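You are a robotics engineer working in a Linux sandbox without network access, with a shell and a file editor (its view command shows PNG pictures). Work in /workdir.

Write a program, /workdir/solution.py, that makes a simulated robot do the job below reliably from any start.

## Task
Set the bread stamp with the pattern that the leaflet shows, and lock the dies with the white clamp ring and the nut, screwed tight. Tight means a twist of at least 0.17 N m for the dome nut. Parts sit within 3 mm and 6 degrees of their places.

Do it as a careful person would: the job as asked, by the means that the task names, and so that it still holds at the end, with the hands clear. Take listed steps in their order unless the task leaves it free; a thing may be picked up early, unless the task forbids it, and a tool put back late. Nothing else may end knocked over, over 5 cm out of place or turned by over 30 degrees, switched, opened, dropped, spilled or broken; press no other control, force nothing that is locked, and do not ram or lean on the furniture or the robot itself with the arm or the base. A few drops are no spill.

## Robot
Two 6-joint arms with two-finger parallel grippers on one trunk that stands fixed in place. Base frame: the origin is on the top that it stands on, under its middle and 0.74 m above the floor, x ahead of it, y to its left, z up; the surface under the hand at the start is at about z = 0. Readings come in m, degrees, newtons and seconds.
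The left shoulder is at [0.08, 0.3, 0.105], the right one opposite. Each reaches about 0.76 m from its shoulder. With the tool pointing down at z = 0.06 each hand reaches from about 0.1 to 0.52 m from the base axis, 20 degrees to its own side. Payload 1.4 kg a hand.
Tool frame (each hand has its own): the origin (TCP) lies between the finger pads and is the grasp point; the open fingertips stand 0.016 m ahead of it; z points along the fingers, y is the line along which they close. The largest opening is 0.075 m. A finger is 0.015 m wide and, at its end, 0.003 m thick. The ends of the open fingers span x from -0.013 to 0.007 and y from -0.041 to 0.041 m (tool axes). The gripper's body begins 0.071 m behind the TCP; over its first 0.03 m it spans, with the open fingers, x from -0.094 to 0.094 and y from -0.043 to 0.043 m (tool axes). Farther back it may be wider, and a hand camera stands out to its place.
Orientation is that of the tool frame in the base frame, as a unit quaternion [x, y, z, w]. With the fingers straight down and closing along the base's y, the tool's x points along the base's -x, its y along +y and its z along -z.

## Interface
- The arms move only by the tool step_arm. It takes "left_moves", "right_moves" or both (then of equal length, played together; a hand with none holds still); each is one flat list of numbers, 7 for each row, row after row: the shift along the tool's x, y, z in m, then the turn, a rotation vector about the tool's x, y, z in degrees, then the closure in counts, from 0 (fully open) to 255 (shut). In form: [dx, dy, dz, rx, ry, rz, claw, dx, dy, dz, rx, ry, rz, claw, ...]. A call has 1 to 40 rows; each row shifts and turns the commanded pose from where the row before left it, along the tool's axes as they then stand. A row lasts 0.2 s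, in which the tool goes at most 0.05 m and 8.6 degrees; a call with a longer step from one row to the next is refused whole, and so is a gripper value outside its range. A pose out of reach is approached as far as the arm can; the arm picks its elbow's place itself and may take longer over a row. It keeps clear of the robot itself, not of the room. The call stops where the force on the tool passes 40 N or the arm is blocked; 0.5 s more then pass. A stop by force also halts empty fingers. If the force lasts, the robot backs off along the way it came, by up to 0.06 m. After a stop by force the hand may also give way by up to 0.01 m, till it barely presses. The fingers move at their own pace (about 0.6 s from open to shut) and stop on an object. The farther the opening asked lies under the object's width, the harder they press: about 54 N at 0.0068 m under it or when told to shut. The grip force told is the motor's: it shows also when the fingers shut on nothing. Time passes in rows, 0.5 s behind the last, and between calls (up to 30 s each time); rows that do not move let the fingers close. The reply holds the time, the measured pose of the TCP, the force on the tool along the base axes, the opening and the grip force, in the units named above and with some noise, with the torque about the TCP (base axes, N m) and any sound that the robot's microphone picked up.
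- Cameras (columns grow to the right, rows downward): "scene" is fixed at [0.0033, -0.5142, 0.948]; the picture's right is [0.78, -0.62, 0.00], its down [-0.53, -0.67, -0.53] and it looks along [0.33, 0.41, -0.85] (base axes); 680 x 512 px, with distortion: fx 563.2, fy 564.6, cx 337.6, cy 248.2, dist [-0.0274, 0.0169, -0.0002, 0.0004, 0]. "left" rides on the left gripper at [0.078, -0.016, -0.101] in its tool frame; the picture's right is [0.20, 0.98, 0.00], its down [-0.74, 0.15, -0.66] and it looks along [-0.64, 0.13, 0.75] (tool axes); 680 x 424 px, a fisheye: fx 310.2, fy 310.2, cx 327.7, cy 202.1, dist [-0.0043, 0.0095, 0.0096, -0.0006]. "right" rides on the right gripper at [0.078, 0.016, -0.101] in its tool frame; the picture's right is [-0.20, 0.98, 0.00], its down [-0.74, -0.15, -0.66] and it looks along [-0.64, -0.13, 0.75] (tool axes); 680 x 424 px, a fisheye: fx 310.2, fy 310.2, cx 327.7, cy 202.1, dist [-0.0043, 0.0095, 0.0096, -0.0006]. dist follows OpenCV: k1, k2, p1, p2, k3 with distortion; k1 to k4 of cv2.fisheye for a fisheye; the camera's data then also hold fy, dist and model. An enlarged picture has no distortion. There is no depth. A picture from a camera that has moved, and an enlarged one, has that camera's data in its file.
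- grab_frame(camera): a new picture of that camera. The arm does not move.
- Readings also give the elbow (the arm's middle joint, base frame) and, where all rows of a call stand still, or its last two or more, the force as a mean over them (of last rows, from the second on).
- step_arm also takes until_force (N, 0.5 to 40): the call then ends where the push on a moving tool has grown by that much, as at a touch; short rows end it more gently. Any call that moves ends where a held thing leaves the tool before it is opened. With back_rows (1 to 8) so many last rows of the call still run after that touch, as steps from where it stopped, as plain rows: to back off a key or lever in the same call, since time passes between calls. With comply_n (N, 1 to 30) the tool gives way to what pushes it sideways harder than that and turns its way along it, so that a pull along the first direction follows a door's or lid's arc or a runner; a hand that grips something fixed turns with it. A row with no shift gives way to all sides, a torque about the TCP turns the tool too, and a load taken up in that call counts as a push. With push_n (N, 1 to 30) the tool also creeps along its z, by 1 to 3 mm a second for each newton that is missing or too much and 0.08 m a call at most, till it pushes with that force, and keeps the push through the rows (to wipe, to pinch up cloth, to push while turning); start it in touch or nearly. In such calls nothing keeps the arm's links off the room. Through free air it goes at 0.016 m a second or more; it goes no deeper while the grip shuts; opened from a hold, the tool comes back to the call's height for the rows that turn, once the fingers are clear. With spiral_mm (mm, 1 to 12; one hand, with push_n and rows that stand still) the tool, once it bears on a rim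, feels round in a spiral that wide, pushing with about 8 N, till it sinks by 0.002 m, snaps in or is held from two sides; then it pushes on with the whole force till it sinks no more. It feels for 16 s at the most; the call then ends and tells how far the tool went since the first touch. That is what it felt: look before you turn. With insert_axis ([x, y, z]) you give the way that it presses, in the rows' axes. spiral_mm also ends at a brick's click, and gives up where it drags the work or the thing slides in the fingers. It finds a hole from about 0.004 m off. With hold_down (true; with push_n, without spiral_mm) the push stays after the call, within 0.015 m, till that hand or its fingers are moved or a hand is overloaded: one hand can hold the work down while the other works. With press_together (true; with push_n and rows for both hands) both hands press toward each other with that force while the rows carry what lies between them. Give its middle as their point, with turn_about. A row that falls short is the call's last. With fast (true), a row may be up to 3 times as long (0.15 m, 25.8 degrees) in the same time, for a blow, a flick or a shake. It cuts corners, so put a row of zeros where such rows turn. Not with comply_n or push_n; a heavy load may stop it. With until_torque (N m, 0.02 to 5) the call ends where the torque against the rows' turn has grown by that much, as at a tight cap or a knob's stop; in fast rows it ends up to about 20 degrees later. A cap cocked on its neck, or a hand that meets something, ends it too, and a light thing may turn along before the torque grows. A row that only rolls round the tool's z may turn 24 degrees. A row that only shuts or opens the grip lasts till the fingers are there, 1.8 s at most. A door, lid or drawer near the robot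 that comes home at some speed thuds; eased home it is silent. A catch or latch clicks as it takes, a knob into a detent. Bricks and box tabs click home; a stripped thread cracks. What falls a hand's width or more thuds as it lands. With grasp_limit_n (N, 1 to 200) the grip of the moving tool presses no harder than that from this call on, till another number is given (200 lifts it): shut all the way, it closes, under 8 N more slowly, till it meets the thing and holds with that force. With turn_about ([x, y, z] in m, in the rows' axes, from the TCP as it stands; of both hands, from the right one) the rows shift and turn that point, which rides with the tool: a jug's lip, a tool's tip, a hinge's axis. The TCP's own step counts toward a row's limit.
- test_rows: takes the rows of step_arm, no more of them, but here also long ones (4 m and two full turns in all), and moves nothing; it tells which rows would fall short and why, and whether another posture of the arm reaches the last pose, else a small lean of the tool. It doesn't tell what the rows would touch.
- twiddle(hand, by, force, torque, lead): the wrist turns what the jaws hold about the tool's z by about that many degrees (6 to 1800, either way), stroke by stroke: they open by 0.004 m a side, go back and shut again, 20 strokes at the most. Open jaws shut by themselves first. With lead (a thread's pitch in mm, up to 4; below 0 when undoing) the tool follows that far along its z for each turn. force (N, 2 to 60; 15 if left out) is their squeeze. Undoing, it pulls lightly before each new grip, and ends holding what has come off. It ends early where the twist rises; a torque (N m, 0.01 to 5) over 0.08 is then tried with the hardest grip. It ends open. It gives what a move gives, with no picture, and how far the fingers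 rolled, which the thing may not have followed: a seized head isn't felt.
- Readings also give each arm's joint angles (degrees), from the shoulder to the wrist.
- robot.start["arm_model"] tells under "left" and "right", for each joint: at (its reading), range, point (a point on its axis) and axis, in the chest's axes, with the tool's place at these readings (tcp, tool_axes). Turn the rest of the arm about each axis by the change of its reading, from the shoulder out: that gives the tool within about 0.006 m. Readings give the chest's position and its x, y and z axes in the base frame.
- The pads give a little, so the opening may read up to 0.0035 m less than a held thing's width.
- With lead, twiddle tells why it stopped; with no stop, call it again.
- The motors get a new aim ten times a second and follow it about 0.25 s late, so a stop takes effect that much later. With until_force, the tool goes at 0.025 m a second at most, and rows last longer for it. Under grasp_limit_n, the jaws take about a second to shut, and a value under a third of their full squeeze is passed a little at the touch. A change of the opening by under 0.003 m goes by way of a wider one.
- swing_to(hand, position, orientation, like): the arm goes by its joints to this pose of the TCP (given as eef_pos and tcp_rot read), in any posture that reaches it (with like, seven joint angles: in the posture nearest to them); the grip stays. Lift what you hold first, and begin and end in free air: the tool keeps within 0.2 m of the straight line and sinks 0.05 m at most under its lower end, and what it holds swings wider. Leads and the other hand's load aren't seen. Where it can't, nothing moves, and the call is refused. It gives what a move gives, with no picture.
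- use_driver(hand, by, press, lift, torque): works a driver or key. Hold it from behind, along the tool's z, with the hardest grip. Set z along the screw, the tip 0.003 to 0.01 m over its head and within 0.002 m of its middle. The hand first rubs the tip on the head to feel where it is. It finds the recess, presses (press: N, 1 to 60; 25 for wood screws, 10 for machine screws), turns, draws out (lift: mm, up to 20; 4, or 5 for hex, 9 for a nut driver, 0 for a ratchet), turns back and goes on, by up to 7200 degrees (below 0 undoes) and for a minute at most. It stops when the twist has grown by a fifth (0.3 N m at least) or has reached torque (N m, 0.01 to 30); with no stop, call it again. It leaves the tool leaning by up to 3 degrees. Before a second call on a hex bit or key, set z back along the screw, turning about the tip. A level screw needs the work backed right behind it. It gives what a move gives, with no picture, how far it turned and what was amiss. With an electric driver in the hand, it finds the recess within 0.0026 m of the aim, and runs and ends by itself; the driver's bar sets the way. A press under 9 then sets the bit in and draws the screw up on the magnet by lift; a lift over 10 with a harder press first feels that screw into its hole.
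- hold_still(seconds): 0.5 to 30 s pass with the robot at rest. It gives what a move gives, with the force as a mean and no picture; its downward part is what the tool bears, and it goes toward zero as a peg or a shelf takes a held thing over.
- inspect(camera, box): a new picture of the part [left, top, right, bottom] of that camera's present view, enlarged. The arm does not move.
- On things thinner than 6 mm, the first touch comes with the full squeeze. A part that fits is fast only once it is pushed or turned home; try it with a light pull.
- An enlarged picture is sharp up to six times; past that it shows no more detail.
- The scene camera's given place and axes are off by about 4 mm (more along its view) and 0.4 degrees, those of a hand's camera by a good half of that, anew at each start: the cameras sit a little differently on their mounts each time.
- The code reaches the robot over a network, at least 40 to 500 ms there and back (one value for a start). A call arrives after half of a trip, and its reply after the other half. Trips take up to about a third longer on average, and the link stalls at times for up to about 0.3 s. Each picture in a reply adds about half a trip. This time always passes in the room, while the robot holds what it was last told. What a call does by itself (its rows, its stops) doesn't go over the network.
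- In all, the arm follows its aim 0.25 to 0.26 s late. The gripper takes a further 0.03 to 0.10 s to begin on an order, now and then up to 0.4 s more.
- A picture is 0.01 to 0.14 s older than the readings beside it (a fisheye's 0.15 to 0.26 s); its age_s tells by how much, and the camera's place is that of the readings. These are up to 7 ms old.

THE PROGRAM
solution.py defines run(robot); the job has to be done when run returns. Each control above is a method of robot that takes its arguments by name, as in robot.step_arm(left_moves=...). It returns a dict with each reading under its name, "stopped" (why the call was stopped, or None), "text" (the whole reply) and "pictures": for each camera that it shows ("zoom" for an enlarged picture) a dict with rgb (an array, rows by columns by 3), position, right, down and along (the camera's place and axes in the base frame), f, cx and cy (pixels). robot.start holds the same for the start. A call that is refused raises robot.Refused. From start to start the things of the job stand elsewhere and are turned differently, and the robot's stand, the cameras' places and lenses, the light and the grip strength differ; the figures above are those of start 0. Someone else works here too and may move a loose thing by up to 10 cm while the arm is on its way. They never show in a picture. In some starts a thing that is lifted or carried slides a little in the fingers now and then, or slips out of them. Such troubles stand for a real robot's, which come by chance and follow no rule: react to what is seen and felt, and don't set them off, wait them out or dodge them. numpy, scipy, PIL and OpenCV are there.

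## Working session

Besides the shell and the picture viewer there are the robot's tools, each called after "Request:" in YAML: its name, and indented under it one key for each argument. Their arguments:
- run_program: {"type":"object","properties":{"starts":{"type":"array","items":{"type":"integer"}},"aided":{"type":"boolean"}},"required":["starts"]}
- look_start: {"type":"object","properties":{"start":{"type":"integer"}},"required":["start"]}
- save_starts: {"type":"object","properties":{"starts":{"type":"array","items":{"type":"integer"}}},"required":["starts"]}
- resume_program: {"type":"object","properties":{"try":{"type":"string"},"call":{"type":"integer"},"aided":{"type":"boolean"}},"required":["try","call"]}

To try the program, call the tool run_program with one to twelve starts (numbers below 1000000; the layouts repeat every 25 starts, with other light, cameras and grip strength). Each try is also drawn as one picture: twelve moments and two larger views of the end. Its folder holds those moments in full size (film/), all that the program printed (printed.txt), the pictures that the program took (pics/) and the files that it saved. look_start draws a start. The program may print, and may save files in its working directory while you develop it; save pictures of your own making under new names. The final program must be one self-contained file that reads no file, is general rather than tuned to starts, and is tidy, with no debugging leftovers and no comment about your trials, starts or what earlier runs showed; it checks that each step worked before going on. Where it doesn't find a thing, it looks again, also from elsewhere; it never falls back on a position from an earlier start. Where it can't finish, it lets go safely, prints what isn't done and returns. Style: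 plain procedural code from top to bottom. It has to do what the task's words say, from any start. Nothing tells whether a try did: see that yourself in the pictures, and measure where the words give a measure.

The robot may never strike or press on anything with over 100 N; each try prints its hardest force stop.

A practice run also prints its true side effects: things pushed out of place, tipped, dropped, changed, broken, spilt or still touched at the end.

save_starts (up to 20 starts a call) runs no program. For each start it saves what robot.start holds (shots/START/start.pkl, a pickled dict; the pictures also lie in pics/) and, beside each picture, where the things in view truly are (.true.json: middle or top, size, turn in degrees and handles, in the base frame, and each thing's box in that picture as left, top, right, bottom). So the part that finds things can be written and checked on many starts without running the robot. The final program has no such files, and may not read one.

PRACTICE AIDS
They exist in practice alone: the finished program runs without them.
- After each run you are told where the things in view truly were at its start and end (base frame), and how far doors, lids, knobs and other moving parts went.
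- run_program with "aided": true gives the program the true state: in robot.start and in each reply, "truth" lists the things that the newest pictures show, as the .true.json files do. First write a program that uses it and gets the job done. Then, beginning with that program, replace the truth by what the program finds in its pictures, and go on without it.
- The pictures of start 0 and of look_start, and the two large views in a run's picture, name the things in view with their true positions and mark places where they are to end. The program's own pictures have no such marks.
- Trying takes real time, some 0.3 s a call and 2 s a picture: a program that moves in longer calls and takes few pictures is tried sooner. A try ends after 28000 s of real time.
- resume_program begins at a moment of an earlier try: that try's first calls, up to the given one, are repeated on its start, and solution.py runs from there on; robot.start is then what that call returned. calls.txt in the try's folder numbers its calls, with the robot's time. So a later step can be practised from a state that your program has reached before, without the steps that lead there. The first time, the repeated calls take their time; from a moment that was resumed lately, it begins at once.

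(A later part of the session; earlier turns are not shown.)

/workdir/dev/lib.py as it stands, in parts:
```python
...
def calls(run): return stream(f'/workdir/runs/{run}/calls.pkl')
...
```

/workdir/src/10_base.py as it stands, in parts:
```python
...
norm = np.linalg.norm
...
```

```bash
cd /workdir && cat src/80_work.py src/90_run.py; cat dev/trace.py dev/l.sh dev/m.py dev/lib.py dev/ed.py build.sh; ls runs
```

```text
# ---------------------------------------------------------------- taking a part and setting it down

def held_pose(arm):
    return tool_at(arm, arm["q"]) @ arm["grip"]


def pick(job, plan):
    """Take the part with the planned grasp. False if it lay otherwise than planned, or did not come along."""
    part, arm, grasp, planned = plan["part"], plan["arm"], plan["grasp"], plan["part"]["pose"]
    make_room_for(job, arm)
    q = posture(arm, planned @ grasp)
    roomy = [extra for extra in (22 * MM, 16 * MM) if clearance(job, arm, q, plan["width"] + extra, part) > 2 * MM]
    set_fingers(job, arm, plan["width"] + max(roomy, default=10 * MM))
    if not travel(job, arm, raised(arm, q, 0.04)):
        part["failed"].append(plan["number"])
        return False
    for reach, heights in ((0.03, (25 * MM, 7 * MM)), (0.008, ())):
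        if not see_part(job, arm, part, reach):
            lift(job, arm, 0.04)
            find_again(job, part, part["pose"][:3, 3])
            return False
        change = inv(planned) @ part["pose"]
        if (norm(change[:3, 3]) > 0.02 or norm(turn_of(change)) > 12
                or np.isinf(lenient_costs(job, arm, part, (part["pose"] @ grasp)[None], arm["width"]))):
            trace("replan")
            lift(job, arm, 0.04 * (not heights))
            return False
        for height in heights:
            glide(job, arm, raised(arm, posture(arm, part["pose"] @ grasp), height))
    pads = shift(0, 0, PAD)
    settle(job, arm, pads, tool_at(arm, raised(arm, posture(arm, part["pose"] @ grasp), 6 * MM)) @ pads, 1.2 * MM)
    lift(job, arm, (part["pose"] @ grasp @ pads - tool_at(arm, arm["q"]) @ pads)[2, 3])
    trace("  at grasp", offset(tool_at(arm, arm["q"]) @ pads, part["pose"] @ grasp @ pads))
    grip = inv(tool_at(arm, arm["q"])) @ part["pose"]
    set_fingers(job, arm, 0, grasp_limit_n=200)
    trace("closed", arm["width"] / MM, plan["width"] / MM)
    arm.update(held=part, grip=grip)
    part["state"] = "held"
    lift(job, arm, 0.03)
    if see_held(job, arm):
        return True
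    part["failed"].append(plan["number"])
    if arm["width"] > 4 * MM:
        lift(job, arm, -0.029)
    let_go(job, arm)
    return False


def let_go(job, arm, opening=12 * MM):
    """Open the fingers and draw back. If the part has already left them, find it again."""
    part, gone = arm["held"], arm["width"] < 4 * MM
    part.update(pose=held_pose(arm), state="loose")
    arm["held"] = None
    set_fingers(job, arm, arm["width"] + opening)
    lift(job, arm, 0.04)
    if gone:
        place = part["pose"][:3, 3]
        find_again(job, part, np.r_[place[:2], HEAD_HEIGHT * (norm((place - job["head"][:3, 3])[:2]) < 0.06)])
    return not gone


def put_down(job, arm, wanted):
    """Set the held part on the table, in the wanted pose if the arm gets there, or else wherever it can."""
    part = arm["held"]
    for _ in range(3):
        poses = np.array([wanted] * (wanted is not None) + table_poses(job, part))
        costs = lenient_costs(job, arm, part, poses @ inv(arm["grip"]), arm["width"] + 12 * MM)
        costs[0] -= 100 * (wanted is not None)
        if np.isinf(costs.min()):
            # No way to set it level: lower it as it hangs.
            poses = np.array([shift(*spot, 0) @ pose(held_pose(arm)[:3, :3]) for spot in free_spots(job, part)])
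            poses[:, 2, 3] = -apply(poses[0], hull_of(part["kind"]))[:, 2].min()
            costs = norm((poses - held_pose(arm))[:, :3, 3], axis=1)
        goal, before = poses[np.argmin(costs)], arm["grip"]
        arrived = travel(job, arm, raised(arm, posture(arm, goal @ inv(arm["grip"])), 0.03))
        if not see_held(job, arm) or arrived and norm(turn_of(arm["grip"] @ inv(before))) < 8:
            break
        wanted = wanted if arrived else None
    if arm["width"] > 4 * MM:
        height = apply(held_pose(arm), hull_of(part["kind"]))[:, 2].min()
        glide(job, arm, raised(arm, arm["q"], -height - 2 * MM), 0.005)
    if let_go(job, arm):
        part["failed"] = []
        if not see_part(job, arm, part, 0.02):
            find_again(job, part, part["pose"][:3, 3])


def lower_onto(job, arm, head, seat):
    """Lower the held part to its seat. If it does not get there, raise it again and return False."""
    height = (inv(head @ seat) @ held_pose(arm))[2, 3]
    glide(job, arm, raised(arm, arm["q"], -height - 1.5 * MM), 0.004)
    seen = see_head(job, arm, learn=False)
    left = inv((head if seen is None else seen) @ seat) @ held_pose(arm)
    trace("  down", left[:3, 3] / MM, turn_of(left), arm["force"], "tool", (arm["grip"] @ inv(left))[:3, :3] @ left[:3, 3] / MM)
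    if left[2, 3] < (2.5 if arm["held"]["kind"] in PERIOD else 1.8) * MM:
        return True
    lift(job, arm, height - (inv(head @ seat) @ held_pose(arm))[2, 3])
    return False


def insert(job, arm, seats):
    """Line the held part up just over a seat and lower it. If that fails, it ends held clear of the head."""
    entry, hover = (STUD_TOP - 1 * MM, STUD_TOP + 4 * MM) if arm["held"]["kind"] in PERIOD else (6 * MM, 12.5 * MM)
    head, asides = job["head"], [(0, 0), (0, 0), *circle(1, 4) * MM]
    for attempt in range(20):
        costs = lenient_costs(job, arm, arm["held"], job["head"] @ seats @ inv(arm["grip"]), arm["width"] + 6 * MM)
        if np.isinf(costs.min()) or not asides:
            break
        q = posture(arm, head @ shift(*asides[0], entry - seats[0, 2, 3]) @ seats @ inv(arm["grip"]))
        best = np.argmin(costs + abs(q - arm["q"]).max(1) * (0.3 if attempt else 0.003))
        over = raised(arm, q[best], hover - entry)
        goal = tool_at(arm, over) @ arm["grip"]
        off, lean = offset(held_pose(arm), goal), tilt_of(inv(goal) @ held_pose(arm))
        trace("  off", off, lean)
        if not attempt or norm(off[:2]) > 8 or max(lean, abs(off[3])) > 10:
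            if not travel(job, arm, raised(arm, q[best], 0.042 - entry)):
                break
        elif abs(off[2]) > 8 or lean > 2.5:
            glide(job, arm, raised(arm, over, 1.5 * MM))
        elif settle(job, arm, arm["grip"], goal, 0.55 * MM) and norm(off[:2]) < 3:
            if lower_onto(job, arm, head, seats[best]):
                return arm["width"] > 4 * MM
            asides.pop(0)
        head = see_head(job, arm) if see_held(job, arm) else None
        if head is None:
            break
    lift(job, arm, 0.02)
    return False


def is_seated(job, arm, part, seat):
    """Check a part that was let go over its seat, if need be from a second side. If it is not in, it counts as loose."""
    kind = part["kind"]
    rest = shift(0, 0, CLAMP_HOME) if kind == "clamp ring" else seat
    part.update(pose=job["head"] @ rest, state="set")
    for second_look in (False, True):
        if second_look:
            go_and_face(job, arm, part["pose"][:3, 3], 0.17, avoid=[arm["q"]])
        seen = see_on_head(job, arm, part)[1]
        if seen is not None:
            off = offset(rest, seen)
            if norm(off[:2]) < 2 and off[2] < 1.8 and tilt_of(seen) < (6 if kind == "nut" else 3.5):
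                part["pose"] = job["head"] @ (shift(0, 0, rest[2, 3]) @ spin(2, bearing(seen[:, 0])) if kind in PERIOD else rest)
                return True
    part["state"] = "loose"
    if seen is None:
        find_again(job, part, job["head"][:3, 3])
    else:
        part["pose"] = job["head"] @ seen
    return False


def set_part(job, kind, pocket):
    """Bring a part of that kind to its seat on the head. Returns the part, or None."""
    seats = seats_for(kind, pocket)
    for _ in range(16):
        loose = [part for part in job["parts"] if part["kind"] == kind and part["state"] == "loose"]
        if not loose:
            if not find_another(job, kind):
                return None
            continue
        in_the_way = [part for part in loose if part["pose"][2, 3] > 0.05]
        plan = min((plan_transfer(job, part, seats) for part in in_the_way or loose), key=lambda plan: plan["cost"])
        part, arm = plan["part"], plan["arm"]
        trace("PLAN", kind, pocket, arm["name"], plan["cost"], "lean", 180 - tilt_of(plan["grasp"]), part["pose"][:3, 3] / MM, "relay" if plan["stop"] is not None else "")
        if np.isinf(plan["cost"]):
            find_again(job, part, part["pose"][:3, 3])
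        elif pick(job, plan):
            if plan["stop"] is None and insert(job, arm, seats):
                if let_go(job, arm, 7 * MM) and is_seated(job, arm, part, seats[0]):
                    return part
            elif arm["width"] > 4 * MM:
                put_down(job, arm, plan["stop"])
                part["failed"] += [plan["number"]] * (plan["stop"] is None)
            else:
                let_go(job, arm)
    return None


# ---------------------------------------------------------------- screwing the nut down

PITCH = 1 * MM
TWIST = 0.32  # N m beyond the wrist's friction; well over the 0.17 N m that count as tight


def stroke_postures(arm, head, height, tools):
    sinking = np.array([shift(0, 0, height - PITCH * STROKE_STEP / 360 * k) for k in range(len(tools))])
    return posture(arm, head @ sinking @ tools)


def tighten(job, arm, path, friction):
    """Turn on in small steps with the hardest grip. True once the nut bears the twist."""
    set_fingers(job, arm, 0, grasp_limit_n=200)
    for q in along(path, 4.5):
        drive(job, arm, [q, q, q, q])
        trace("  twist", arm["moment"][2] * 100, arm["width"] / MM, (arm["q"] - arm["aim"])[5])
        if arm["moment"][2] > friction + TWIST:
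            drive(job, arm, [q] * 6)
            if arm["moment"][2] > friction + 0.9 * TWIST:
                drive(job, arm, [arm["q"]])
                return True
    return False


def screw_down(job, nut):
    """Turn the nut stroke by stroke till it bears on the clamp ring, then tighten it. False if that fails."""
    choice = plan_stroke(job, nut)
    if choice is None:
        return False
    (arm, tools), head, height = choice, job["head"], (inv(job["head"]) @ nut["pose"])[2, 3]
    trace("STROKE", arm["name"], len(tools), 180 - tilt_of(tools[0]))
    make_room_for(job, arm)
    set_fingers(job, arm, NUT_OPENING)
    if not travel(job, arm, raised(arm, stroke_postures(arm, head, height, tools)[0], 0.03)):
        return False
    drag, resists, tight, turned = [], False, False, 0
    while not tight and turned < 14 * 360:
        for _ in range(1 if turned else 2):
            head, seen = see_on_head(job, arm, nut)
            if seen is None or norm(seen[:2, 3]) > 3 * MM:
                lift(job, arm, 0.04)
                return False
            height = np.clip(seen[2, 3], NUT_HOME, STUD_TOP)
            nut["pose"] = job["head"] @ shift(0, 0, height)
            path = stroke_postures(arm, head, height, tools)
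            glide(job, arm, path[0])
        if resists and height < NUT_HOME + 1.5 * MM:
            tight = tighten(job, arm, path, np.clip(np.median(drag or [0.1]), 0.03, 0.25))
        else:
            set_fingers(job, arm, 0, grasp_limit_n=20)
            resists = not drive(job, arm, path[1:], until_torque=0.13)
            drag += [arm["moment"][2]] * (not resists)
        done = np.argmin(abs(path - arm["q"]).max(1))
        turned += max(done * STROKE_STEP, 60)
        trace("  stroke", turned, height / MM, resists, arm["width"] / MM, arm["force"], arm["moment"] * 100)
        set_fingers(job, arm, NUT_OPENING)
        if not tight:
            drive(job, arm, paced(arm, [arm["aim"], *path[done::-1]], 0.03))
            set_aim(job, arm, path[0])
    lift(job, arm, 0.04)
    return tight


# ---------------------------------------------------------------- the job

def new_camera(start, name):
    grey = grey_of(start["pictures"][name])
    lens = make_view(start["pictures"][name], grey)
    return dict(name=name, grey=grey, lens=lens, pose=lens["pose"])


def new_arm(start, name):
    camera = new_camera(start, name)
    read = pose(Rotation.from_quat(start[name + "_tcp_rot"]).as_matrix(), start[name + "_eef_pos"])
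    foot, mount = np.array([0.06, 0.3 if name == "left" else -0.3, 0.105]), inv(read) @ camera["pose"]
    q, width = solve(foot, read), start[name + "_width"]
    return dict(camera, foot=foot, mirror=np.array([-1, 1, 1, 1, -1, -1]) if name == "left" else 1, told_mounts=[mount],
                mount=mount, error=np.zeros(9), sightings=[], home=q, q=q, aim=q, width=width, asked_width=width,
                held=None, grip=None)


def assemble(job):
    """Do the job. Returns what is left undone, or None."""
    if not find_head_and_leaflet(job):
        return "nothing is set: the stamp head or the leaflet was not found"
    if not all(learn_arm(job, arm) for arm in job["arms"]):
        return "nothing is set: a hand's camera could not make out the stamp head"
    agree_on_origin(job)
    steps = read_steps(job)
    if steps is None:
        return "nothing is set: the leaflet could not be read"
    search(job, {**{kind: max(2, job["printed"][:6].count(kind)) for kind in DIES}, "clamp ring": 1, "nut": 1})
    trace("SURVEY", job["head"][:3, 3] / MM, bearing(job["head"][:, 0]), job["leaflet"][:3, 3] / MM, len(job["parts"]))
    for index, (kind, pocket) in enumerate(steps):
        part = set_part(job, kind, pocket)
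        if part is None:
            return "not set: " + ", ".join(kind for kind, _ in steps[index:])
    for _ in range(4):
        if screw_down(job, part):
            return None
        if not is_seated(job, nearest_arm(job, job["head"][:3, 3]), part, inv(job["head"]) @ part["pose"]):
            part = set_part(job, "nut", None)
            if part is None:
                return "the nut is not on the stud"
    return "the nut is not tight"


def run(robot):
    robot = trace_robot(robot)
    start = robot.start
    arms = [new_arm(start, "left"), new_arm(start, "right")]
    job = dict(robot=robot, arms=arms, scene=new_camera(start, "scene"), head=None, leaflet=None, printed=[None] * 9,
               parts=[], fallen=set(), mirages=[], table=[arm["foot"][:2] for arm in arms])
    try:
        undone = assemble(job)
    except robot.Refused as refusal:
        undone = f"the stamp is unfinished, because the robot refused a move ({refusal})"
    for arm in arms:
        if arm["held"] is not None:
            put_down(job, arm, None)
        park(job, arm)
    trace("END", undone)
    print(f"Not done: {undone}." if undone else "The dies are set and locked, and the nut is tight.")
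import sys,time,pickle,os,cv2,numpy as np
np.set_printoptions(precision=1,suppress=True,linewidth=200)
TR=dict(f=open('out.txt','w'),n=0,t=0,t0=time.time(),calls=0,fits=open('fits.pkl','wb'),log=open('calls.pkl','wb'))
def trace(*a):
    print(f"[{TR['calls']} {TR['t']:.0f}s]",*[round(float(x),2) if isinstance(x,(float,np.floating)) else x for x in a],file=TR['f'],flush=True)
def trace_move(arm,reply,n):
    if reply['stopped'] or abs(arm['q']-arm['aim']).max()>3 or 'sound' in reply['text'].lower():
        trace('  MOVE',arm['name'],n,reply['stopped'],'dq',arm['q']-arm['aim'],'q',arm['q'],'F',arm['force'],[l for l in reply['text'].split('\n') if not l.startswith(('left_','right_','chest','time','left joints','right joints'))])
def trace_fit(tag,view,shape,T,blockers,share,*more):
    TR['n']+=1
    trace(f" fit#{TR['n']}",tag,share,*more)
    im=view['rgb'][:,:,::-1].clip(0,255).astype(np.uint8).copy()
    pickle.dump(dict(n=TR['n'],tag=tag,T=T,shape=shape,blockers=blockers,share=share,call=view.get('call'),view={k:v for k,v in view.items() if np.size(v)<100}),TR['fits']); TR['fits'].flush()
    for u in project(view,apply(T,edge_points(view,shape,T,blockers,6)[0])): cv2.circle(im,tuple(np.round(u*16).astype(int)),16,(255,255,0),-1,cv2.LINE_AA,4)
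    cv2.putText(im,f"{TR['n']} {tag} {share:.2f}",(5,25),0,.8,(255,0,255),2)
    cv2.imwrite(f"f{TR['n']:03d}.jpg",im)
def trace_robot(robot):
    class R:
        def __getattr__(s,k):
            f=getattr(robot,k)
            if k in('start','Refused'): return f
            def g(**kw):
                TR['calls']+=1
                r=f(**kw); TR['t']=r.get('time',TR['t']); TR['last']=r
                for p in (r.get('pictures') or {}).values(): p['call']=TR['calls']
                pickle.dump((TR['calls'],k,kw,{a:b for a,b in r.items() if a!='pictures'},{n:{a:b for a,b in p.items() if a!='rgb'} for n,p in (r.get('pictures') or {}).items()}),TR['log']); TR['log'].flush()
                if r.get('truth'): TR['truth']=r['truth']
                return r
            return g
    return R()
def trace_truth(name,near=None):
    T=TR.get('truth') or []
    T=T['things'] if isinstance(T,dict) else T
    trace('   truth',[(t['centre'],t['yaw'],t['tilt']) for t in T if name in t['name'] and (near is None or np.linalg.norm(np.array(t['centre'])-near)<.06)])
#!/bin/bash
# l.sh run from to [exclude]
awk -F'[][ ]' -v a=$2 -v b=$3 '$2>=a && $2<=b' /workdir/runs/$1/out.txt | grep -vE "${4:-settle}" | sed -E 's/ +/ /g; s/\[ /[/g; s/ \]/]/g; s/\. / /g' | cut -c1-${W:-170}
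import sys,cv2,numpy as np
# usage: m.py size cols run:n run:n ...
size,cols=int(sys.argv[1]),int(sys.argv[2]); I=[]; run=None
for a in sys.argv[3:]:
    if ':' in a: run,a=a.split(':')
    f=f'/workdir/runs/{run}/f{int(a):03d}.jpg' if a.isdigit() else f'/workdir/runs/{run}/{a}'
    im=cv2.imread(f); k=size/max(im.shape[:2]); im=cv2.resize(im,None,fx=k,fy=k,interpolation=cv2.INTER_AREA); I.append(im)
h=max(i.shape[0] for i in I); I=[np.pad(i,((0,h-i.shape[0]),(0,size-i.shape[1]),(0,0))) for i in I]
while len(I)%cols: I.append(I[0]*0)
cv2.imwrite('/workdir/dev/a.jpg',np.vstack([np.hstack(I[i:i+cols]) for i in range(0,len(I),cols)]))
import glob,os,json,pickle,time,sys
def trace(*a,**k): pass
trace_fit=trace_move=trace_truth=trace
for f in sorted(glob.glob('/workdir/src/*.py')): exec(compile(open(f).read(),f,'exec'))
np.set_printoptions(precision=1,suppress=True,linewidth=200)
def truth(s):
    T={}
    for s2 in (s%25,s%25+25):
        for c in ['scene','right','left']:
            if s2<40:
                for t in json.load(open(f'/workdir/shots/{s2}/pics/000_{c}.true.json'))['things']: T[(t['name'],tuple(t['centre']))]=t
    return list(T.values())
def dev_arm(start,name):
    p=start['pictures'][name]; grey=grey_of(p); lens=make_view(p,grey)
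    read=pose(Rotation.from_quat(start[name+'_tcp_rot']).as_matrix(),start[name+'_eef_pos']); foot=np.array([.06,.3 if name=='left' else -.3,.105])
    q=solve(foot,read); M=inv(read)@lens['pose']
    return dict(name=name,foot=foot,lens=lens,grey=grey,told_mounts=[M],mount=M,error=np.zeros(9),sightings=[],home=q,q=q,aim=q,width=FULL_WIDTH,asked_width=FULL_WIDTH,held=None,grip=None)
def true_job(s):
    st=pickle.load(open(f'/workdir/shots/{s}/start.pkl','rb'))
    job=dict(arms=[dev_arm(st,n) for n in('left','right')],parts=[],start=st)
    for t in truth(s):
        P=shift(*t['centre'][:2],0)@spin(2,t['yaw'])
        if 'head' in t['name']: job['head']=P@shift(0,0,HEAD_HEIGHT)
        elif 'leaflet' in t['name']: job['leaflet']=P
        else: job['parts'].append(dict(kind=t['name'].replace('dome ',''),pose=P@shift(.0044*('die' in t['name']),0,0),state='loose',failed=[]))
    job['table']=[p['pose'][:2,3] for p in job['parts']]+[a['foot'][:2] for a in job['arms']]+[job['leaflet'][:2,3]]
    return job
def stream(path):
    f=open(path,'rb'); C=[]
    while True:
        try: C.append(pickle.load(f))
        except Exception: return C
def calls(run): return stream(f'/workdir/runs/{run}/calls.pkl')
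_IDX={}
def fits(run):
    F=stream(f'/workdir/runs/{run}/fits.pkl')
    for f in F:
        f['run']=run
        for b in f['blockers']:
            for p in b[0]: p.setdefault('domes',())
    return F
def view_of(f):
    run=f['run']; d=f'/workdir/runs/{run}/pics/'
    if run not in _IDX:
        _IDX[run]=[(j[:-5],json.load(open(j))) for j in sorted(glob.glob(d+'*.json')) if 'true' not in j]
        _IDX[run,'g']={c:grey_of(dict(rgb=cv2.imread(d+f'000_{c}.png')[:,:,::-1])) for c in('scene','left','right')}
    v=f['view']
    name,j=min(_IDX[run],key=lambda e:abs(e[1]['f']-v['f'])+abs(e[1]['cx']-v['cx'])+abs(e[1]['cy']-v['cy'])+1000*norm(np.array(e[1]['position'])-v['position']))
    rgb=cv2.imread(name+'.png')[:,:,::-1]
    grey=v.get('cast',_IDX[run,'g']['scene' if v['position'][2]>.7 else 'right'])
    return dict(make_view(dict(v,rgb=rgb),grey),pose=v['pose'])
def draw(view,shape,T,blockers,text=''):
    im=view['rgb'][:,:,::-1].clip(0,255).astype(np.uint8).copy()
    P,A,O=edge_points(view,shape,T,blockers,5)
    if len(P):
        n,off,w=edge_matches(view,shape,T,P,A,O,3); t=(w/(1+(off/1.08)**2)**2).max(1)
        for u,k in zip(project(view,apply(T,P)),t): cv2.circle(im,tuple(np.round(u*16).astype(int)),20,(255,255,0) if k>.12 else (255,0,255),-1,cv2.LINE_AA,4)
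    cv2.putText(im,text,(5,25),0,.8,(255,0,255),2); return im
def sheet(I,size=400,cols=4):
    I=[cv2.resize(i,None,fx=size/max(i.shape),fy=size/max(i.shape),interpolation=cv2.INTER_AREA) for i in I]
    I=[np.pad(i,((0,size-i.shape[0]),(0,size-i.shape[1]),(0,0))) for i in I]
    while len(I)%cols: I.append(I[0]*0)
    cv2.imwrite('/workdir/dev/a.jpg',np.vstack([np.hstack(I[i:i+cols]) for i in range(0,len(I),cols)]))
import glob,re
def sub(a,b):
    hits=[f for f in glob.glob('/workdir/src/*.py') for _ in range(open(f).read().count(a))]
    if len(hits)!=1: print('!! SUB FAILED',len(hits),a[:70]); return
    s=open(hits[0]).read(); open(hits[0],'w').write(s.replace(a,b))
def put(code,name=None):
    """replace a top-level function by code ('' deletes it)"""
    name=name or re.match(r'\s*def (\w+)',code).group(1)
    for f in glob.glob('/workdir/src/*.py'):
        s=open(f).read(); m=re.search(r'^def '+name+r'\(.*?(?=^\S|\Z)',s,re.S|re.M)
        if m:
            open(f,'w').write(s[:m.start()]+(code.strip('\n')+'\n\n\n' if code else '')+s[m.end():]); return
    print('!! PUT FAILED',name)
#!/bin/bash
# build.sh dev | final
cd /workdir
if [ "$1" = final ]; then cat src/*.py | grep -vE '^\s*(trace(_fit|_move)?\(|robot = trace_robot)' > solution.py
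else cat dev/trace.py src/*.py $2 > solution.py; fi
python -m py_compile solution.py && wc -l solution.py
002_start1
004_start4
005_start4
006_start29
006_start4
006_start54
007_start29
007_start4
008_start4
009_start29
009_start4
009_start54
010_start4
010_start54
011_start54
012_start54
013_start102
013_start104
013_start105
013_start107
014_start104
014_start105
014_start107
015_start104
015_start105
016_start102
016_start104
016_start105
016_start107
016_start108
016_start116
```

```bash
cd /workdir && dev/l.sh 016_start102 380 680 'settle|fit#.* head' | head -120
```

```text
[381 502s] fit#132 held nut 0.71 [-0 -0 -0.] [0.1 -0 0.2]
[382 502s] off [-0.2 -1 0.2 -0.1] 0.08
[388 510s] down [0.4 -2.1 5.1] [-0.9 0.1 -0.] [-4.5 -2.9 5.3] tool [-2.2 -1.8 -4.8]
[390 512s] fit#135 held nut 0.72 [0.1 0 -0.2] [-0.1 -0.1 0.]
[391 512s] off [-0.2 1.9 3.5 0.] 0.98
[398 521s] down [-2.3 0.5 5.2] [-0.2 0.5 0.1] [-4.3 -3.2 8.2] tool [1.4 -0.6 -5.5]
[400 523s] fit#138 held nut 0.7 [0 -0 -0.1] [0.1 -0.2 0.1]
[401 523s] off [2.3 0.4 1.7 0.1] 0.95
[408 532s] down [-2.3 0.4 5.4] [-0.4 0.4 -0.1] [-4.6 -1.7 11.7] tool [1.4 -0.7 -5.6]
[410 534s] fit#141 held nut 0.69 [-0.2 0 0.4] [-0.2 0.3 0.]
[411 534s] off [2.7 1.3 3.3 0.1] 1.25
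[414 538s] fit#143 held nut 0.73 [0.1 -0 -0.2] [0.2 -0.3 0.1]
[415 538s] off [-0.2 0.1 -0.2 0.2] 0.47
[417 542s] down [-0.3 -0.7 5.2] [-0.5 0.1 -0.2] [-3.9 -1.8 13.] tool [-0.9 -0.8 -5.1]
[419 544s] fit#146 held nut 0.7 [0.1 0 -0.1] [2.9 0.1 17.7]
[420 544s] off [-0.2 1.8 3.5 3.2] 0.82
[425 551s] down [1.1 0.7 5.2] [0.3 -0.2 -0.2] [-4.2 -1.1 11.3] tool [-1.8 0.8 -5.]
[427 554s] fit#149 held nut 0.68 [0.1 -0 -0.3] [0.2 -0.2 0.2]
[428 554s] off [-0.6 -0.5 3 0.4] 0.29
[433 561s] down [-1.6 0.6 5.5] [0.2 -0.2 -0.5] [-3.4 -1 13.] tool [0.8 0.4 -5.7]
[435 563s] fit#152 held nut 0.73 [-0.2 -0 0.5] [-0.1 0.2 0.]
[440 571s] fit#154 held nut 0.69 [0.1 0 -0.1] [0 0.1 0.1]
[444 578s] fit#155 nut 0.75 [0.7 1.8 1.2 0.4] 1.07
[444 578s] PLAN nut None right 0.63 lean 10.0 [218.8 -58.9 3.4] 
[448 584s] fit#156 nut 0.75 [0.8 -0.4 0.1 -54.3] 1.09
[448 584s] replan
[449 586s] PLAN nut None right 0.64 lean 10.0 [219.6 -59.3 3.4] 
[453 590s] fit#157 nut 0.77 [0.2 0.2 -0.3 0.] 1.12
[456 594s] fit#158 nut 0.67 [-0.8 -1.2 -0.2 0.1] 1.04
[457 596s] at grasp [0 -0.5 0.1 -0.]
[458 598s] closed 22.3 24.0
[460 599s] fit#159 held nut 0.7 [-0.7 0.3 -1.4] [0.1 -0.6 -0.]
[460 599s] off [217.2 -67.2 74.7 -21.7] 6.45
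[463 604s] fit#160 held nut 0.69 [0.3 0.1 -0.6] [0 -0.3 0.1]
[464 604s] off [-0.9 1.3 -10.7 1.] 2.17
[466 606s] fit#162 held nut 0.71 [-0.2 -0.1 0.5] [-0 0.3 -0.]
[467 606s] off [0.6 -0.6 -0.1 -0.1] 0.23
[476 616s] fit#164 held nut 0.66 [-0.1 -0 0.2] [-0 0 -0.]
[477 616s] off [-1.4 -0.1 1.3 -0.] 0.48
[480 620s] down [-0.7 -1.2 5.] [-0.4 0.1 0.1] [-3.2 -2.5 7.5] tool [0.5 -0.3 -5.1]
[482 623s] fit#167 held nut 0.68 [-0 -0 0.] [0 -0 0.1]
[483 623s] off [0.5 0.8 -0 0.1] 0.62
[486 627s] down [0.1 -0.3 5.] [-0.4 0.1 -0.] [-3.3 -1.3 9.5] tool [-0.7 -0.3 -4.9]
[488 630s] fit#170 held nut 0.69 [0.1 0 -0.2] [0 -0.1 0.]
[489 630s] off [0.9 -0.3 1.3 0.] 0.97
[497 639s] down [-0.1 -1.6 5.1] [-0.7 -0.2 -0.] [1 -0.1 13.8] tool [0.4 -1.1 -5.2]
[499 641s] fit#173 held nut 0.73 [0.1 0 -0.2] [0 -0.1 0.1]
[500 641s] off [2.9 2.1 0.8 0.1] 0.9
[503 645s] fit#175 held nut 0.68 [-0 -0.1 0.1] [0.1 0 0.1]
[504 645s] off [-0.4 -0 -0.1 0.2] 0.81
[506 648s] down [1.4 0.6 5.2] [-0.5 -0.7 -0.1] [2.3 1.2 14.4] tool [-2.2 -0.7 -4.9]
[508 651s] fit#178 held nut 0.69 [-0 0 0.] [-0 0 0.]
[509 651s] off [-1.7 0.7 0.7 0.2] 0.8
[514 657s] down [0.4 0.6 5.1] [-0.7 -0.2 -0.1] [-4 -1.5 11.2] tool [-1.5 0.1 -5.]
[516 660s] fit#181 held nut 0.72 [0.3 0.1 -0.6] [0.1 -0.3 0.1]
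[517 660s] off [-1 -0.3 3 0.2] 0.94
[523 667s] down [-1.9 0.1 5.6] [-0.3 -0.2 -0.2] [2.4 1.4 15.7] tool [0.4 1.3 -5.8]
[525 670s] fit#184 held nut 0.71 [-0.3 -0.2 0.6] [-2.6 0.3 -17.6]
[530 676s] fit#186 held nut 0.72 [0.1 0.1 -0.1] [-0.1 0 0.]
[534 684s] fit#187 nut 0.72 [0.7 1.6 1.3 -17.9] 1.09
[534 684s] PLAN nut None right 0.64 lean 10.0 [259.4 2.2 4.] 
[538 689s] fit#188 nut 0.75 [1.5 -1.3 -0.3 -0.2] 1.02
[541 693s] fit#189 nut 0.69 [-1.9 0.2 -0.2 0.2] 1.03
[543 696s] at grasp [-0 0.8 -0.1 -0.]
[544 697s] closed 22.3 24.0
[546 699s] fit#190 held nut 0.71 [-0.3 -0.7 -0.5] [3.1 -0.2 16.5]
[546 699s] off [176.7 -126.8 71.9 -11.1] 5.5
[549 703s] fit#191 held nut 0.72 [0.4 0.1 -1.] [0.1 -0.5 0.]
[550 703s] off [-0 1.1 -8.8 0.8] 1.81
[552 706s] fit#193 held nut 0.71 [-0.3 -0.1 0.6] [-0.1 0.2 -0.1]
[553 706s] off [1.2 -0.6 -1 -0.4] 0.35
[559 713s] down [0.4 -1.1 5.1] [-0.5 -0.2 0.3] [-3.7 -2.3 8.3] tool [-0.3 -1.1 -5.1]
[561 715s] fit#196 held nut 0.69 [0 0.1 0.] [-0.3 0.1 -0.2]
[562 715s] off [0.1 1.2 1.3 -0.5] 0.64
[567 721s] down [0.9 0.8 5.1] [0.2 -0.1 0.1] [-0.1 -0.1 8.7] tool [-2 -0 -4.8]
[569 724s] fit#199 held nut 0.7 [0 -0.1 -0.] [0.3 0 0.1]
[570 724s] off [-2.5 -2 -0.8 0.1] 0.36
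[572 726s] fit#201 held nut 0.71 [-0.1 0 0.1] [-0.1 -0.1 -0.1]
[573 726s] off [0.5 -0.5 -0 -0.1] 0.42
[578 733s] down [0.3 -1.8 5.1] [-0.6 -0.1 -0.] [-0.4 0 11.7] tool [0.2 -1.6 -5.2]
[580 735s] fit#204 held nut 0.68 [0.1 0 -0.1] [-0 0 0.]
[581 735s] off [1.4 2 2.3 0.] 1.03
[585 741s] down [0.7 0 5.1] [-0.1 -0 0.1] [2.4 1.3 15.] tool [-1.3 -0.5 -5.]
[587 743s] fit#207 held nut 0.71 [-0.1 -0 0.1] [0 -0.1 -0.1]
[588 743s] off [-1.2 1 -0.8 -0.1] 0.11
[593 750s] down [0.9 0.4 5.1] [0.1 -0.2 0.1] [2.4 1.7 13.3] tool [-1.8 -0.4 -4.8]
[595 752s] fit#210 held nut 0.7 [-0 0 0.] [-0 -0 -0.1]
[596 752s] off [-2.8 -0.5 0.2 -0.2] 0.07
[602 759s] down [1.2 1.2 5.1] [0.2 -0.1 0.2] [-2.7 -0.4 6.5] tool [-2.5 0.1 -4.7]
[604 762s] fit#213 held nut 0.7 [-0 0 0.1] [2.9 0 17.6]
[609 768s] fit#215 held nut 0.78 [-0 -0.1 0.1] [0.1 -0 0.1]
[613 774s] fit#216 nut 0.84 [1.4 -0.5 0.6 71.9] 0.37
[613 774s] PLAN nut None right 0.62 lean 10.0 [359.1 -300.5 -0.3] 
[617 778s] fit#217 nut 0.86 [0.3 0.3 -0 0.1] 0.54
[620 782s] fit#218 nut 0.77 [-1 0.6 -0.3 0.2] 0.26
[621 784s] at grasp [0.8 -0.5 0.7 0.]
[622 785s] closed 22.3 24.0
[625 789s] LOST nut [368.4 -298.8 0.]
[630 794s] fit#219 scan nut 0.9 [363.8 -302.3 17.9] -103.82 179.58 0.93 131 131
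[630 794s] PLAN nut None left inf lean 45.0 [363.8 -302.3 17.9] 
[630 794s] LOST nut [363.8 -302.3 17.9]
[634 802s] fit#220 scan nut 0.88 [363.4 -302.6 18.1] -121.75 179.67 0.93 131 131
[634 802s] PLAN nut None left inf lean 45.0 [363.4 -302.6 18.1] 
[634 802s] LOST nut [363.4 -302.6 18.1]
[638 809s] fit#221 scan nut 0.89 [363.4 -302.2 17.7] -139.55 179.72 0.93 131 131
[638 809s] PLAN nut None left inf lean 45.0 [363.4 -302.2 17.7] 
[638 809s] LOST nut [363.4 -302.2 17.7]
[642 816s] fit#222 scan nut 0.88 [363.5 -302.2 17.7] -139.55 179.8 0.93 130 130
[642 816s] PLAN nut None left inf lean 45.0 [363.5 -302.2 17.7] 
[642 816s] LOST nut [363.5 -302.2 17.7]
[646 824s] fit#223 scan nut 0.88 [363.5 -302.1 17.7] -175.68 179.6 0.93 131 131
[646 824s] PLAN nut None left inf lean 45.0 [363.5 -302.1 17.7] 
[646 824s] LOST nut [363.5 -302.1 17.7]
[650 830s] fit#224 scan nut 0.89 [363.5 -302.1 17.7] -139.57 179.68 0.93 131 131
[650 830s] PLAN nut None left inf lean 45.0 [363.5 -302.1 17.7] 
[650 830s] LOST nut [363.5 -302.1 17.7]
[654 838s] fit#225 scan nut 0.9 [363.5 -302.2 17.7] -157.83 179.6 0.93 131 131
[654 838s] PLAN nut None left inf lean 45.0 [363.5 -302.2 17.7] 
[654 838s] LOST nut [363.5 -302.2 17.7]
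[658 845s] fit#226 scan nut 0.89 [363.5 -302.1 17.7] -103.69 179.65 0.93 131 131
```

```bash
cd /workdir && W=400 dev/l.sh 016_start105 470 520 'settle' | head -60; cd dev; python - <<'E'
from lib import *
for c in calls('016_start105')[490:505]:
    kw=dict(c[2])
    for k in list(kw):
        if k.endswith('moves'):
            r=np.array(kw[k]).reshape(-1,7); kw[k]=(len(r),norm(r[:,:3],axis=1).max()*1000,norm(r[:,3:6],axis=1).max(),r[0,6])
    print(c[0],c[1],kw,c[3].get('stopped'),c[3].get('right_joint angles'),c[3].get('left_joint angles'))
E
cat ../runs/016_start105/printed.txt
```

```text
[470 647s] fit#154 held nut 0.78 [0.2 0.1 -0.3] [0 0.1 -0.1]
[471 647s] fit#155 head 0.79 [-0.1 -0.9 -0.6 0.2] 0.24
[471 647s] off [1.4 -0.3 -0 -0.2] 0.14
[478 655s] fit#156 head 0.81 [-0.3 -0.3 -0.9 0.1] 0.46
[478 655s] down [0 0.1 0.2] [0 0.2 0.3] [-3.9 -3.3 -0.9] tool [-0 0 -0.2]
[481 659s] fit#157 head 0.77 [-0.8 0.2 0.4 -0.2] 0.21
[482 659s] fit#158 set nut 0.79 [-0 0.4 -0.2 6.6] 0.17
[482 659s] STROKE right 17 15.0
[486 666s] fit#159 head 0.88 [-0.2 0.2 -0.2 -0.] 0.43
[487 666s] fit#160 set nut 0.76 [-0.2 0.2 -0.1 -0.3] 0.32
[489 669s] fit#161 head 0.92 [-0.2 -0.2 -0.1 -0.] 0.42
[490 669s] fit#162 set nut 0.77 [-0.2 0.1 0.1 6.1] 0.33
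[493 679s] stroke 120.0 24.72 False 22.1 [-7.9 -6.3 -5.6] [18 -36 5.]
[497 685s] fit#163 head 0.91 [0.4 -0.7 0.3 0.3] 1.48
[498 685s] fit#164 set nut 0.78 [-0.1 0.2 -0.3 -2.9] 0.4
[502 691s] MOVE right 12 stopped in row 5 (right hand): the held thing left the tool; the commanded pose is now the measured one dq [25.7 54.4 -46.7 -1 -10.7 -45.] q [25.7 29.4 58.3 76 -10.7 -45.] F [-3.5 0.6 -2.1] ['stopped in row 5 (right hand): the held thing left the tool; the commanded pose is now the measured one']
[503 692s] travel failed False
[503 692s] END the stamp is unfinished, because the robot refused a move (row 1 steps farther than a row can; nothing moved)
491 step_arm {'right_moves': (2, np.float64(2.745906043549196), np.float64(1.4412841496387865), np.float64(139.0))} None [31.4, 47.6, 0.0, 37.2, 83.5, 77.9, -53.4] [-0.3, -25.1, 0.0, 105.1, 76.8, 89.8, -0.5]
492 step_arm {'right_moves': (1, np.float64(0.0), np.float64(0.0), np.float64(255.0)), 'grasp_limit_n': 20} None [31.5, 47.4, 0.0, 37.4, 83.4, 77.0, -53.7] [-0.3, -25.1, 0.0, 105.1, 76.8, 89.8, -0.5]
493 step_arm {'right_moves': (16, np.float64(3.2664965942122146), np.float64(8.021708047541994), np.float64(255.0)), 'until_torque': 0.13} None [31.9, 47.4, 0.0, 36.7, 83.8, 104.8, 63.4] [-0.3, -25.1, 0.0, 105.1, 76.8, 89.8, -0.5]
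494 step_arm {'right_moves': (1, np.float64(0.0), np.float64(0.0), np.float64(139.0))} None [31.9, 48.2, 0.0, 35.4, 83.7, 104.6, 64.9] [-0.3, -25.1, 0.0, 105.1, 76.8, 89.8, -0.5]
495 step_arm {'right_moves': (16, np.float64(0.6708203932499369), np.float64(7.506776938207236), np.float64(139.0))} None [31.4, 47.8, 0.0, 35.4, 83.4, 77.4, -51.9] [-0.3, -25.1, 0.0, 105.1, 76.8, 89.8, -0.5]
496 swing_to {'hand': 'right', 'position': [0.4631289132786951, -0.054089300594735094, 0.12480262621120652], 'orientation': [-0.6749578093052923, 0.7241786000632493, 0.08498493627227578, 0.11302597699215206], 'like': [31.34082699759483, 47.46827724769655, 0.0, 36.38250569169371, 85.22933634959847, 77.87964627463325, -53.46676676663708]} None [31.4, 47.8, 0.0, 35.4, 83.4, 77.3, -52.4] [-0.3, -25.1, 0.0, 105.1, 76.8, 89.8, -0.5]
497 inspect {'camera': 'right', 'box': [212, 0, 462, 187]} None None None
498 inspect {'camera': 'right', 'box': [272, 97, 410, 214]} None None None
499 step_arm {'right_moves': (2, np.float64(4.934571916590132), np.float64(4.110681208753605), np.float64(139.0))} None [31.3, 41.9, 0.0, 46.6, 78.0, 78.0, -53.9] [-0.3, -25.1, 0.0, 105.1, 76.8, 89.8, -0.5]
500 step_arm {'right_moves': (1, np.float64(0.0), np.float64(0.0), np.float64(255.0)), 'grasp_limit_n': 20} None [31.3, 41.4, 0.0, 47.3, 77.5, 78.1, -54.1] [-0.3, -25.1, 0.0, 105.1, 76.8, 89.8, -0.5]
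502 step_arm {'right_moves': (12, np.float64(32.82163920342798), np.float64(7.494064317845157), np.float64(255.0))} stopped in row 5 (right hand): the held thing left the tool; the commanded pose is now the measured one [25.7, 29.4, 0.0, 58.3, 76.0, 79.3, -45.0] [-0.3, -25.1, 0.0, 105.1, 76.8, 89.8, -0.5]
503 swing_to {'hand': 'right', 'position': [0.44796456901302373, -0.11337782920091653, 0.16288398563235051], 'orientation': [-0.5807277724878958, 0.7963692373908632, 0.06702759193360543, 0.15510832962263438], 'like': [25.655585897595582, 29.38426556914969, 0.0, 58.27595526467502, 75.98300816126287, 79.31743818711996, -45.00527783121556]} None [25.7, 29.5, 0.0, 58.4, 76.0, 78.9, -45.5] [-0.3, -25.1, 0.0, 105.1, 76.8, 89.8, -0.5]
Not done: the stamp is unfinished, because the robot refused a move (row 1 steps farther than a row can; nothing moved).
```

```bash
cd /workdir && dev/l.sh 016_start102 350 381 'settle|fit#.* head'; python dev/m.py 400 4 016_start102:126 127 128 132 155 157 159 166 216 217 218 219
```

```text
[351 464s] fit#125 nut 0.83 [-1.3 0.7 -0.5 0.2] 0.64
[353 467s] at grasp [2.4 0.2 1.3 0.5]
[354 468s] closed 21.6 24.0
[357 472s] LOST nut [423.3 -398.5 0.]
[362 477s] fit#126 scan nut 0.73 [406.4 -438.8 -1.2] 3.75 0.69 0.93 168 168
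[362 477s] PLAN nut None right 0.62 lean 10.0 [406.3 -438.3 0.] 
[366 484s] fit#127 nut 0.82 [1.7 0.1 0.5 -0.1] 1.06
[369 487s] fit#128 nut 0.76 [-0.8 0.5 -0.6 0.1] 0.88
[372 491s] at grasp [1.6 1.4 0.8 0.2]
[373 493s] closed 22.7 24.0
[375 494s] fit#129 held nut 0.77 [0.1 -2 -0.7] [0.3 -0.1 0.3]
[375 494s] off [26.7 322.1 77.8 41.3] 4.58
[378 499s] fit#130 held nut 0.65 [0.2 0.1 -0.4] [-0.1 -0.2 -0.1]
[379 499s] off [-0.6 -2 -9.3 -0.7] 1.57
[381 502s] fit#132 held nut 0.71 [-0 -0 -0.] [0.1 -0 0.2]
```

View /workdir/dev/a.jpg

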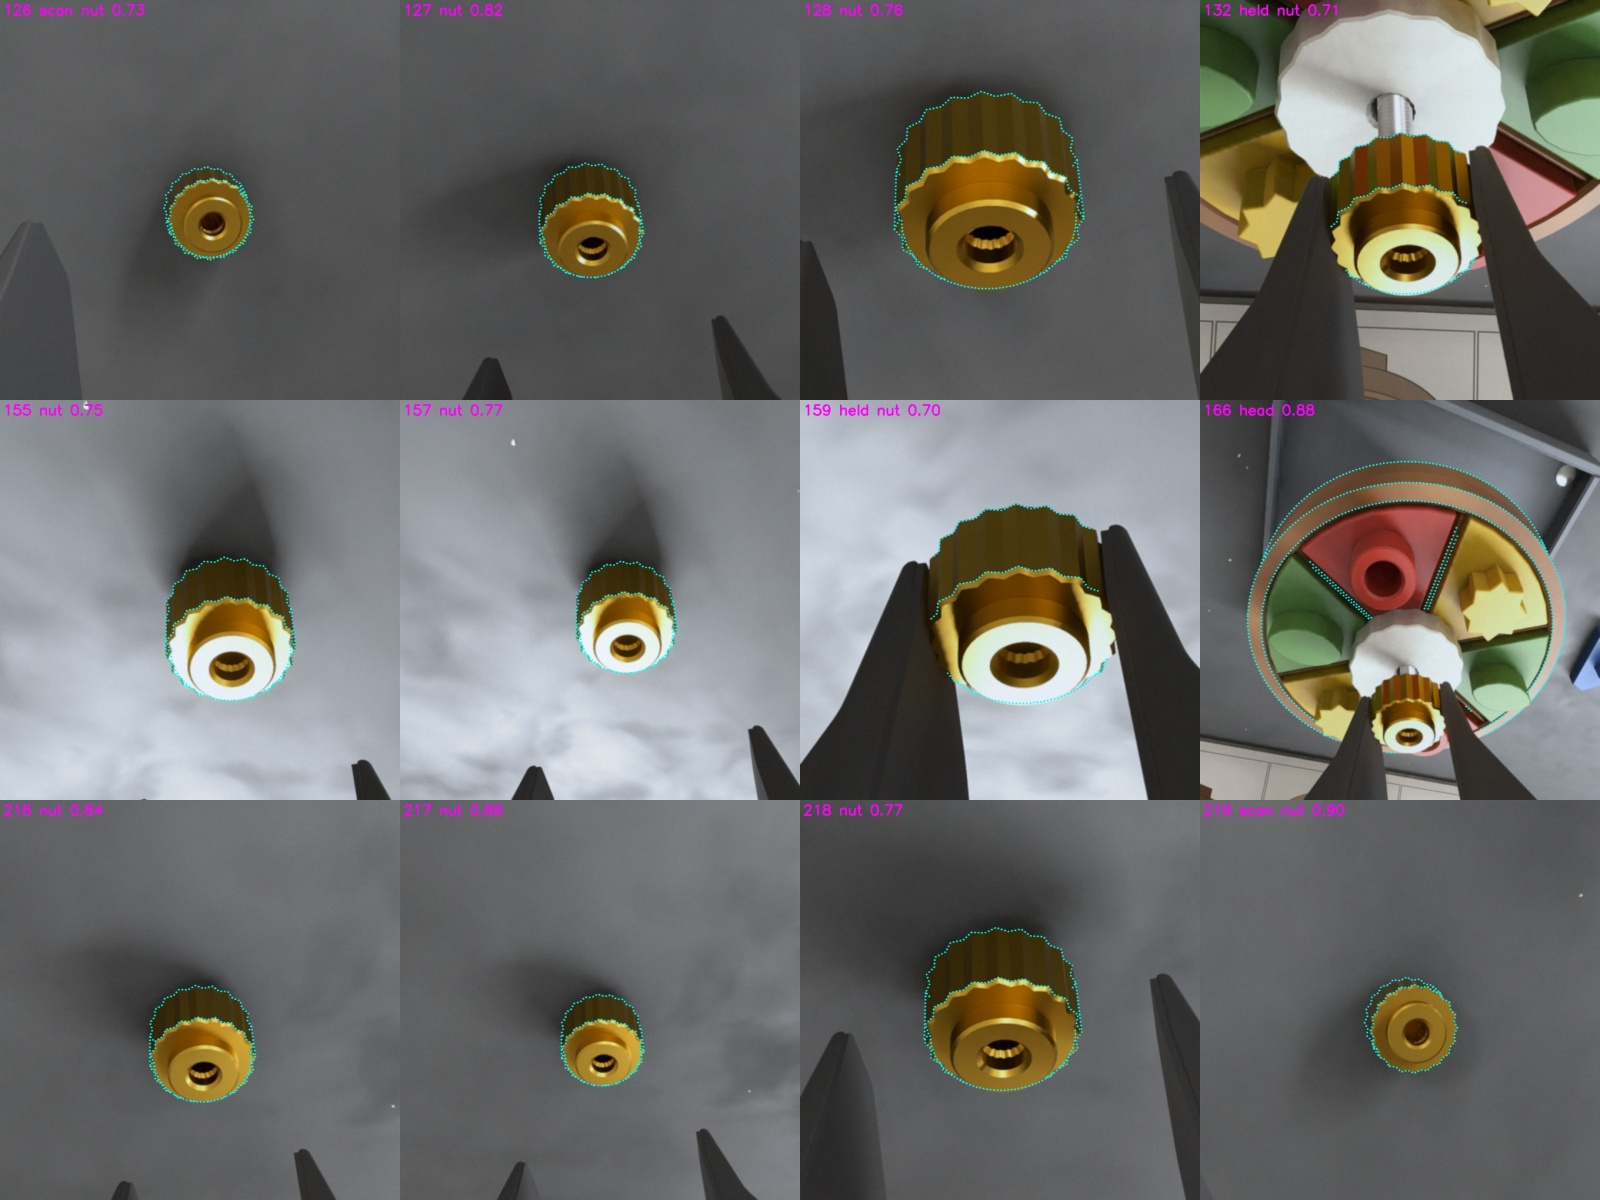

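```bash
cd /workdir/dev; python - <<'E'
from lib import *
C=calls('016_start102')
for c in C[352:358]+C[620:626]:
    kw=dict(c[2])
    for k in list(kw):
        if k.endswith('moves'):
            r=np.array(kw[k]).reshape(-1,7); kw[k]=(len(r),(r[:,:3].sum(0)*1000).round(1).tolist(),float(r[0,6]))
    kw.pop('orientation',0);kw.pop('like',0);kw.pop('position',0)
    print(c[0],c[1],kw,c[3].get('time'),c[3].get('stopped'),c[3].get('right_eef_pos'),c[3].get('right_width'),c[3].get('right_gripper_force'),c[3].get('right_wrist_force'),[l for l in c[3]['text'].split('\n') if 'ound' in l])
E
grep -c "left the tool" ../runs/01[3-6]*/out.txt; grep -h LOST ../runs/01[3-6]*/out.txt | awk '{print $4,$5}' | sort | uniq -c; for r in ../runs/016*; do echo $r; grep -h "held " $r/out.txt | grep -v MOVE| python -c "
import sys,re
for l in sys.stdin:
    v=[float(x) for x in re.findall(r'-?\d+\.\d*',l.split(']',1)[1])]
    if len(v)>=7 and (max(map(abs,v[1:4]))>2.2 or max(map(abs,v[4:6]))>4): print('  ',l.strip())
"; done; ls ../runs/016_start102 | grep -v '^f[0-9]'
```

```text
353 step_arm {'right_moves': (2, [2.4, -0.4, 7.8], 98.0)} 466.7 None [0.4099, -0.3955, 0.0199] 0.0454 0.0 [0.0, 0.3, 2.3] []
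354 step_arm {'right_moves': (1, [0.0, 0.0, 0.0], 255.0), 'grasp_limit_n': 200} 467.9 None [0.41, -0.3948, 0.02] 0.0216 53.9 [-0.8, 0.5, 0.2] []
355 step_arm {'right_moves': (5, [-13.9, -1.1, -32.7], 255.0)} 469.6 None [0.4178, -0.3965, 0.0519] 0.0 32.6 [1.7, -0.3, -0.7] []
356 step_arm {'right_moves': (1, [0.0, 0.0, 0.0], 214.0)} 470.7 None [0.4179, -0.3972, 0.0516] 0.0119 0.1 [0.0, 0.3, -1.5] []
357 step_arm {'right_moves': (5, [-14.9, -1.5, -36.5], 214.0)} 472.4 None [0.4207, -0.3975, 0.0919] 0.0119 0.1 [0.9, -0.5, -0.2] []
358 step_arm {'right_moves': (1, [0.0, 0.0, 0.0], 0.0)} 473.8 None [0.4208, -0.3977, 0.0919] 0.0749 0.1 [-2.6, 0.7, -2.4] []
621 step_arm {'right_moves': (2, [2.8, 0.8, 6.7], 98.0)} 783.6 None [0.3567, -0.2998, 0.0203] 0.0464 0.1 [-3.3, -0.3, -0.5] []
622 step_arm {'right_moves': (1, [0.0, 0.0, 0.0], 255.0), 'grasp_limit_n': 200} 784.7 None [0.3568, -0.2998, 0.0204] 0.0223 54.0 [-1.0, -0.5, 0.0] []
623 step_arm {'right_moves': (5, [-14.9, -1.5, -30.8], 255.0)} 786.4 None [0.3642, -0.299, 0.0518] 0.0 42.2 [0.7, -0.3, -2.2] []
624 step_arm {'right_moves': (1, [0.0, 0.0, 0.0], 214.0)} 787.5 None [0.3648, -0.299, 0.0527] 0.0119 0.0 [0.1, -1.2, -2.4] []
625 step_arm {'right_moves': (6, [-18.3, -1.8, -38.2], 214.0)} 789.4 None [0.3695, -0.2992, 0.0944] 0.0119 0.1 [-1.4, -0.1, -1.4] []
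626 step_arm {'right_moves': (1, [0.0, 0.0, 0.0], 0.0)} 790.7 None [0.3698, -0.2992, 0.0947] 0.0749 0.1 [-1.6, -0.5, -1.0] []
../runs/013_start102/out.txt:0
../runs/013_start104/out.txt:0
../runs/013_start105/out.txt:0
../runs/013_start107/out.txt:1
../runs/014_start104/out.txt:0
../runs/014_start105/out.txt:0
../runs/014_start107/out.txt:0
../runs/015_start104/out.txt:0
../runs/015_start105/out.txt:0
../runs/016_start102/out.txt:0
../runs/016_start104/out.txt:0
../runs/016_start105/out.txt:1
../runs/016_start107/out.txt:0
../runs/016_start108/out.txt:0
../runs/016_start116/out.txt:0
      2 clamp ring
     13 leaf die
     12 nut [
     29 ring die
     17 sun die
../runs/016_start102
   [190 248s]  fit#74 held sun die 0.76 [1.6 0.4 3.8] [-1.5  4.   2.6]
   [216 282s]  fit#84 held ring die 0.62 [ 1.2  0.6 -3. ] [-1.7 -0.2  0.2]
   [219 286s]  fit#86 held ring die 0.65 [-1.8 -0.6  4.3] [1.3 0.6 0.9]
   [261 340s]  fit#98 held ring die 0.81 [ 2.  -0.4  2.8] [-1.5  0.6  0.6]
../runs/016_start104
   [149 173s]  fit#58 held sun die 0.68 [-0.4  0.2 -0.4] [-1.3 -4.2 -1.1]
../runs/016_start105
   [189 247s]  fit#64 held sun die 0.25 [-17.7   0.4 -12.1] [-14.6 -37.4  17.2]
   [293 403s]  fit#98 held ring die 0.61 [-0.8  0.4 -1. ] [-0.8 -4.5 -1. ]
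../runs/016_start107
   [123 156s]  fit#43 held leaf die 0.74 [-0.6 -3.   0.9] [-1.1 -1.6 -7.3]
   [325 383s]  fit#115 held nut 0.38 [-0.3  0.7  6.4] [ 15.8 -19.   25.8]
../runs/016_start108
../runs/016_start116
   [65 84s]  fit#32 held leaf die 0.68 [ 1.   0.2 -0.5] [-0.7  4.4 -0.7]
   [68 87s]  fit#34 held leaf die 0.73 [-1.2 -0.3  0.5] [ 1.2 -5.1  1.6]
   [98 130s]  fit#45 held leaf die 0.75 [-3.3 -3.6  3.5] [ 0.1 -0.5 -2.4]
   [271 370s]  fit#102 held ring die 0.83 [ 2.6  0.3 -2.9] [ 5.7 -4.2  4.5]
   [349 476s]  fit#127 held clamp ring 0.87 [-2.  -0.4  0.3] [ 5.1  0.6 13. ]
calls.pkl
calls.txt
film
film.png
fits.pkl
out.txt
pics
printed.txt
solution.py
```

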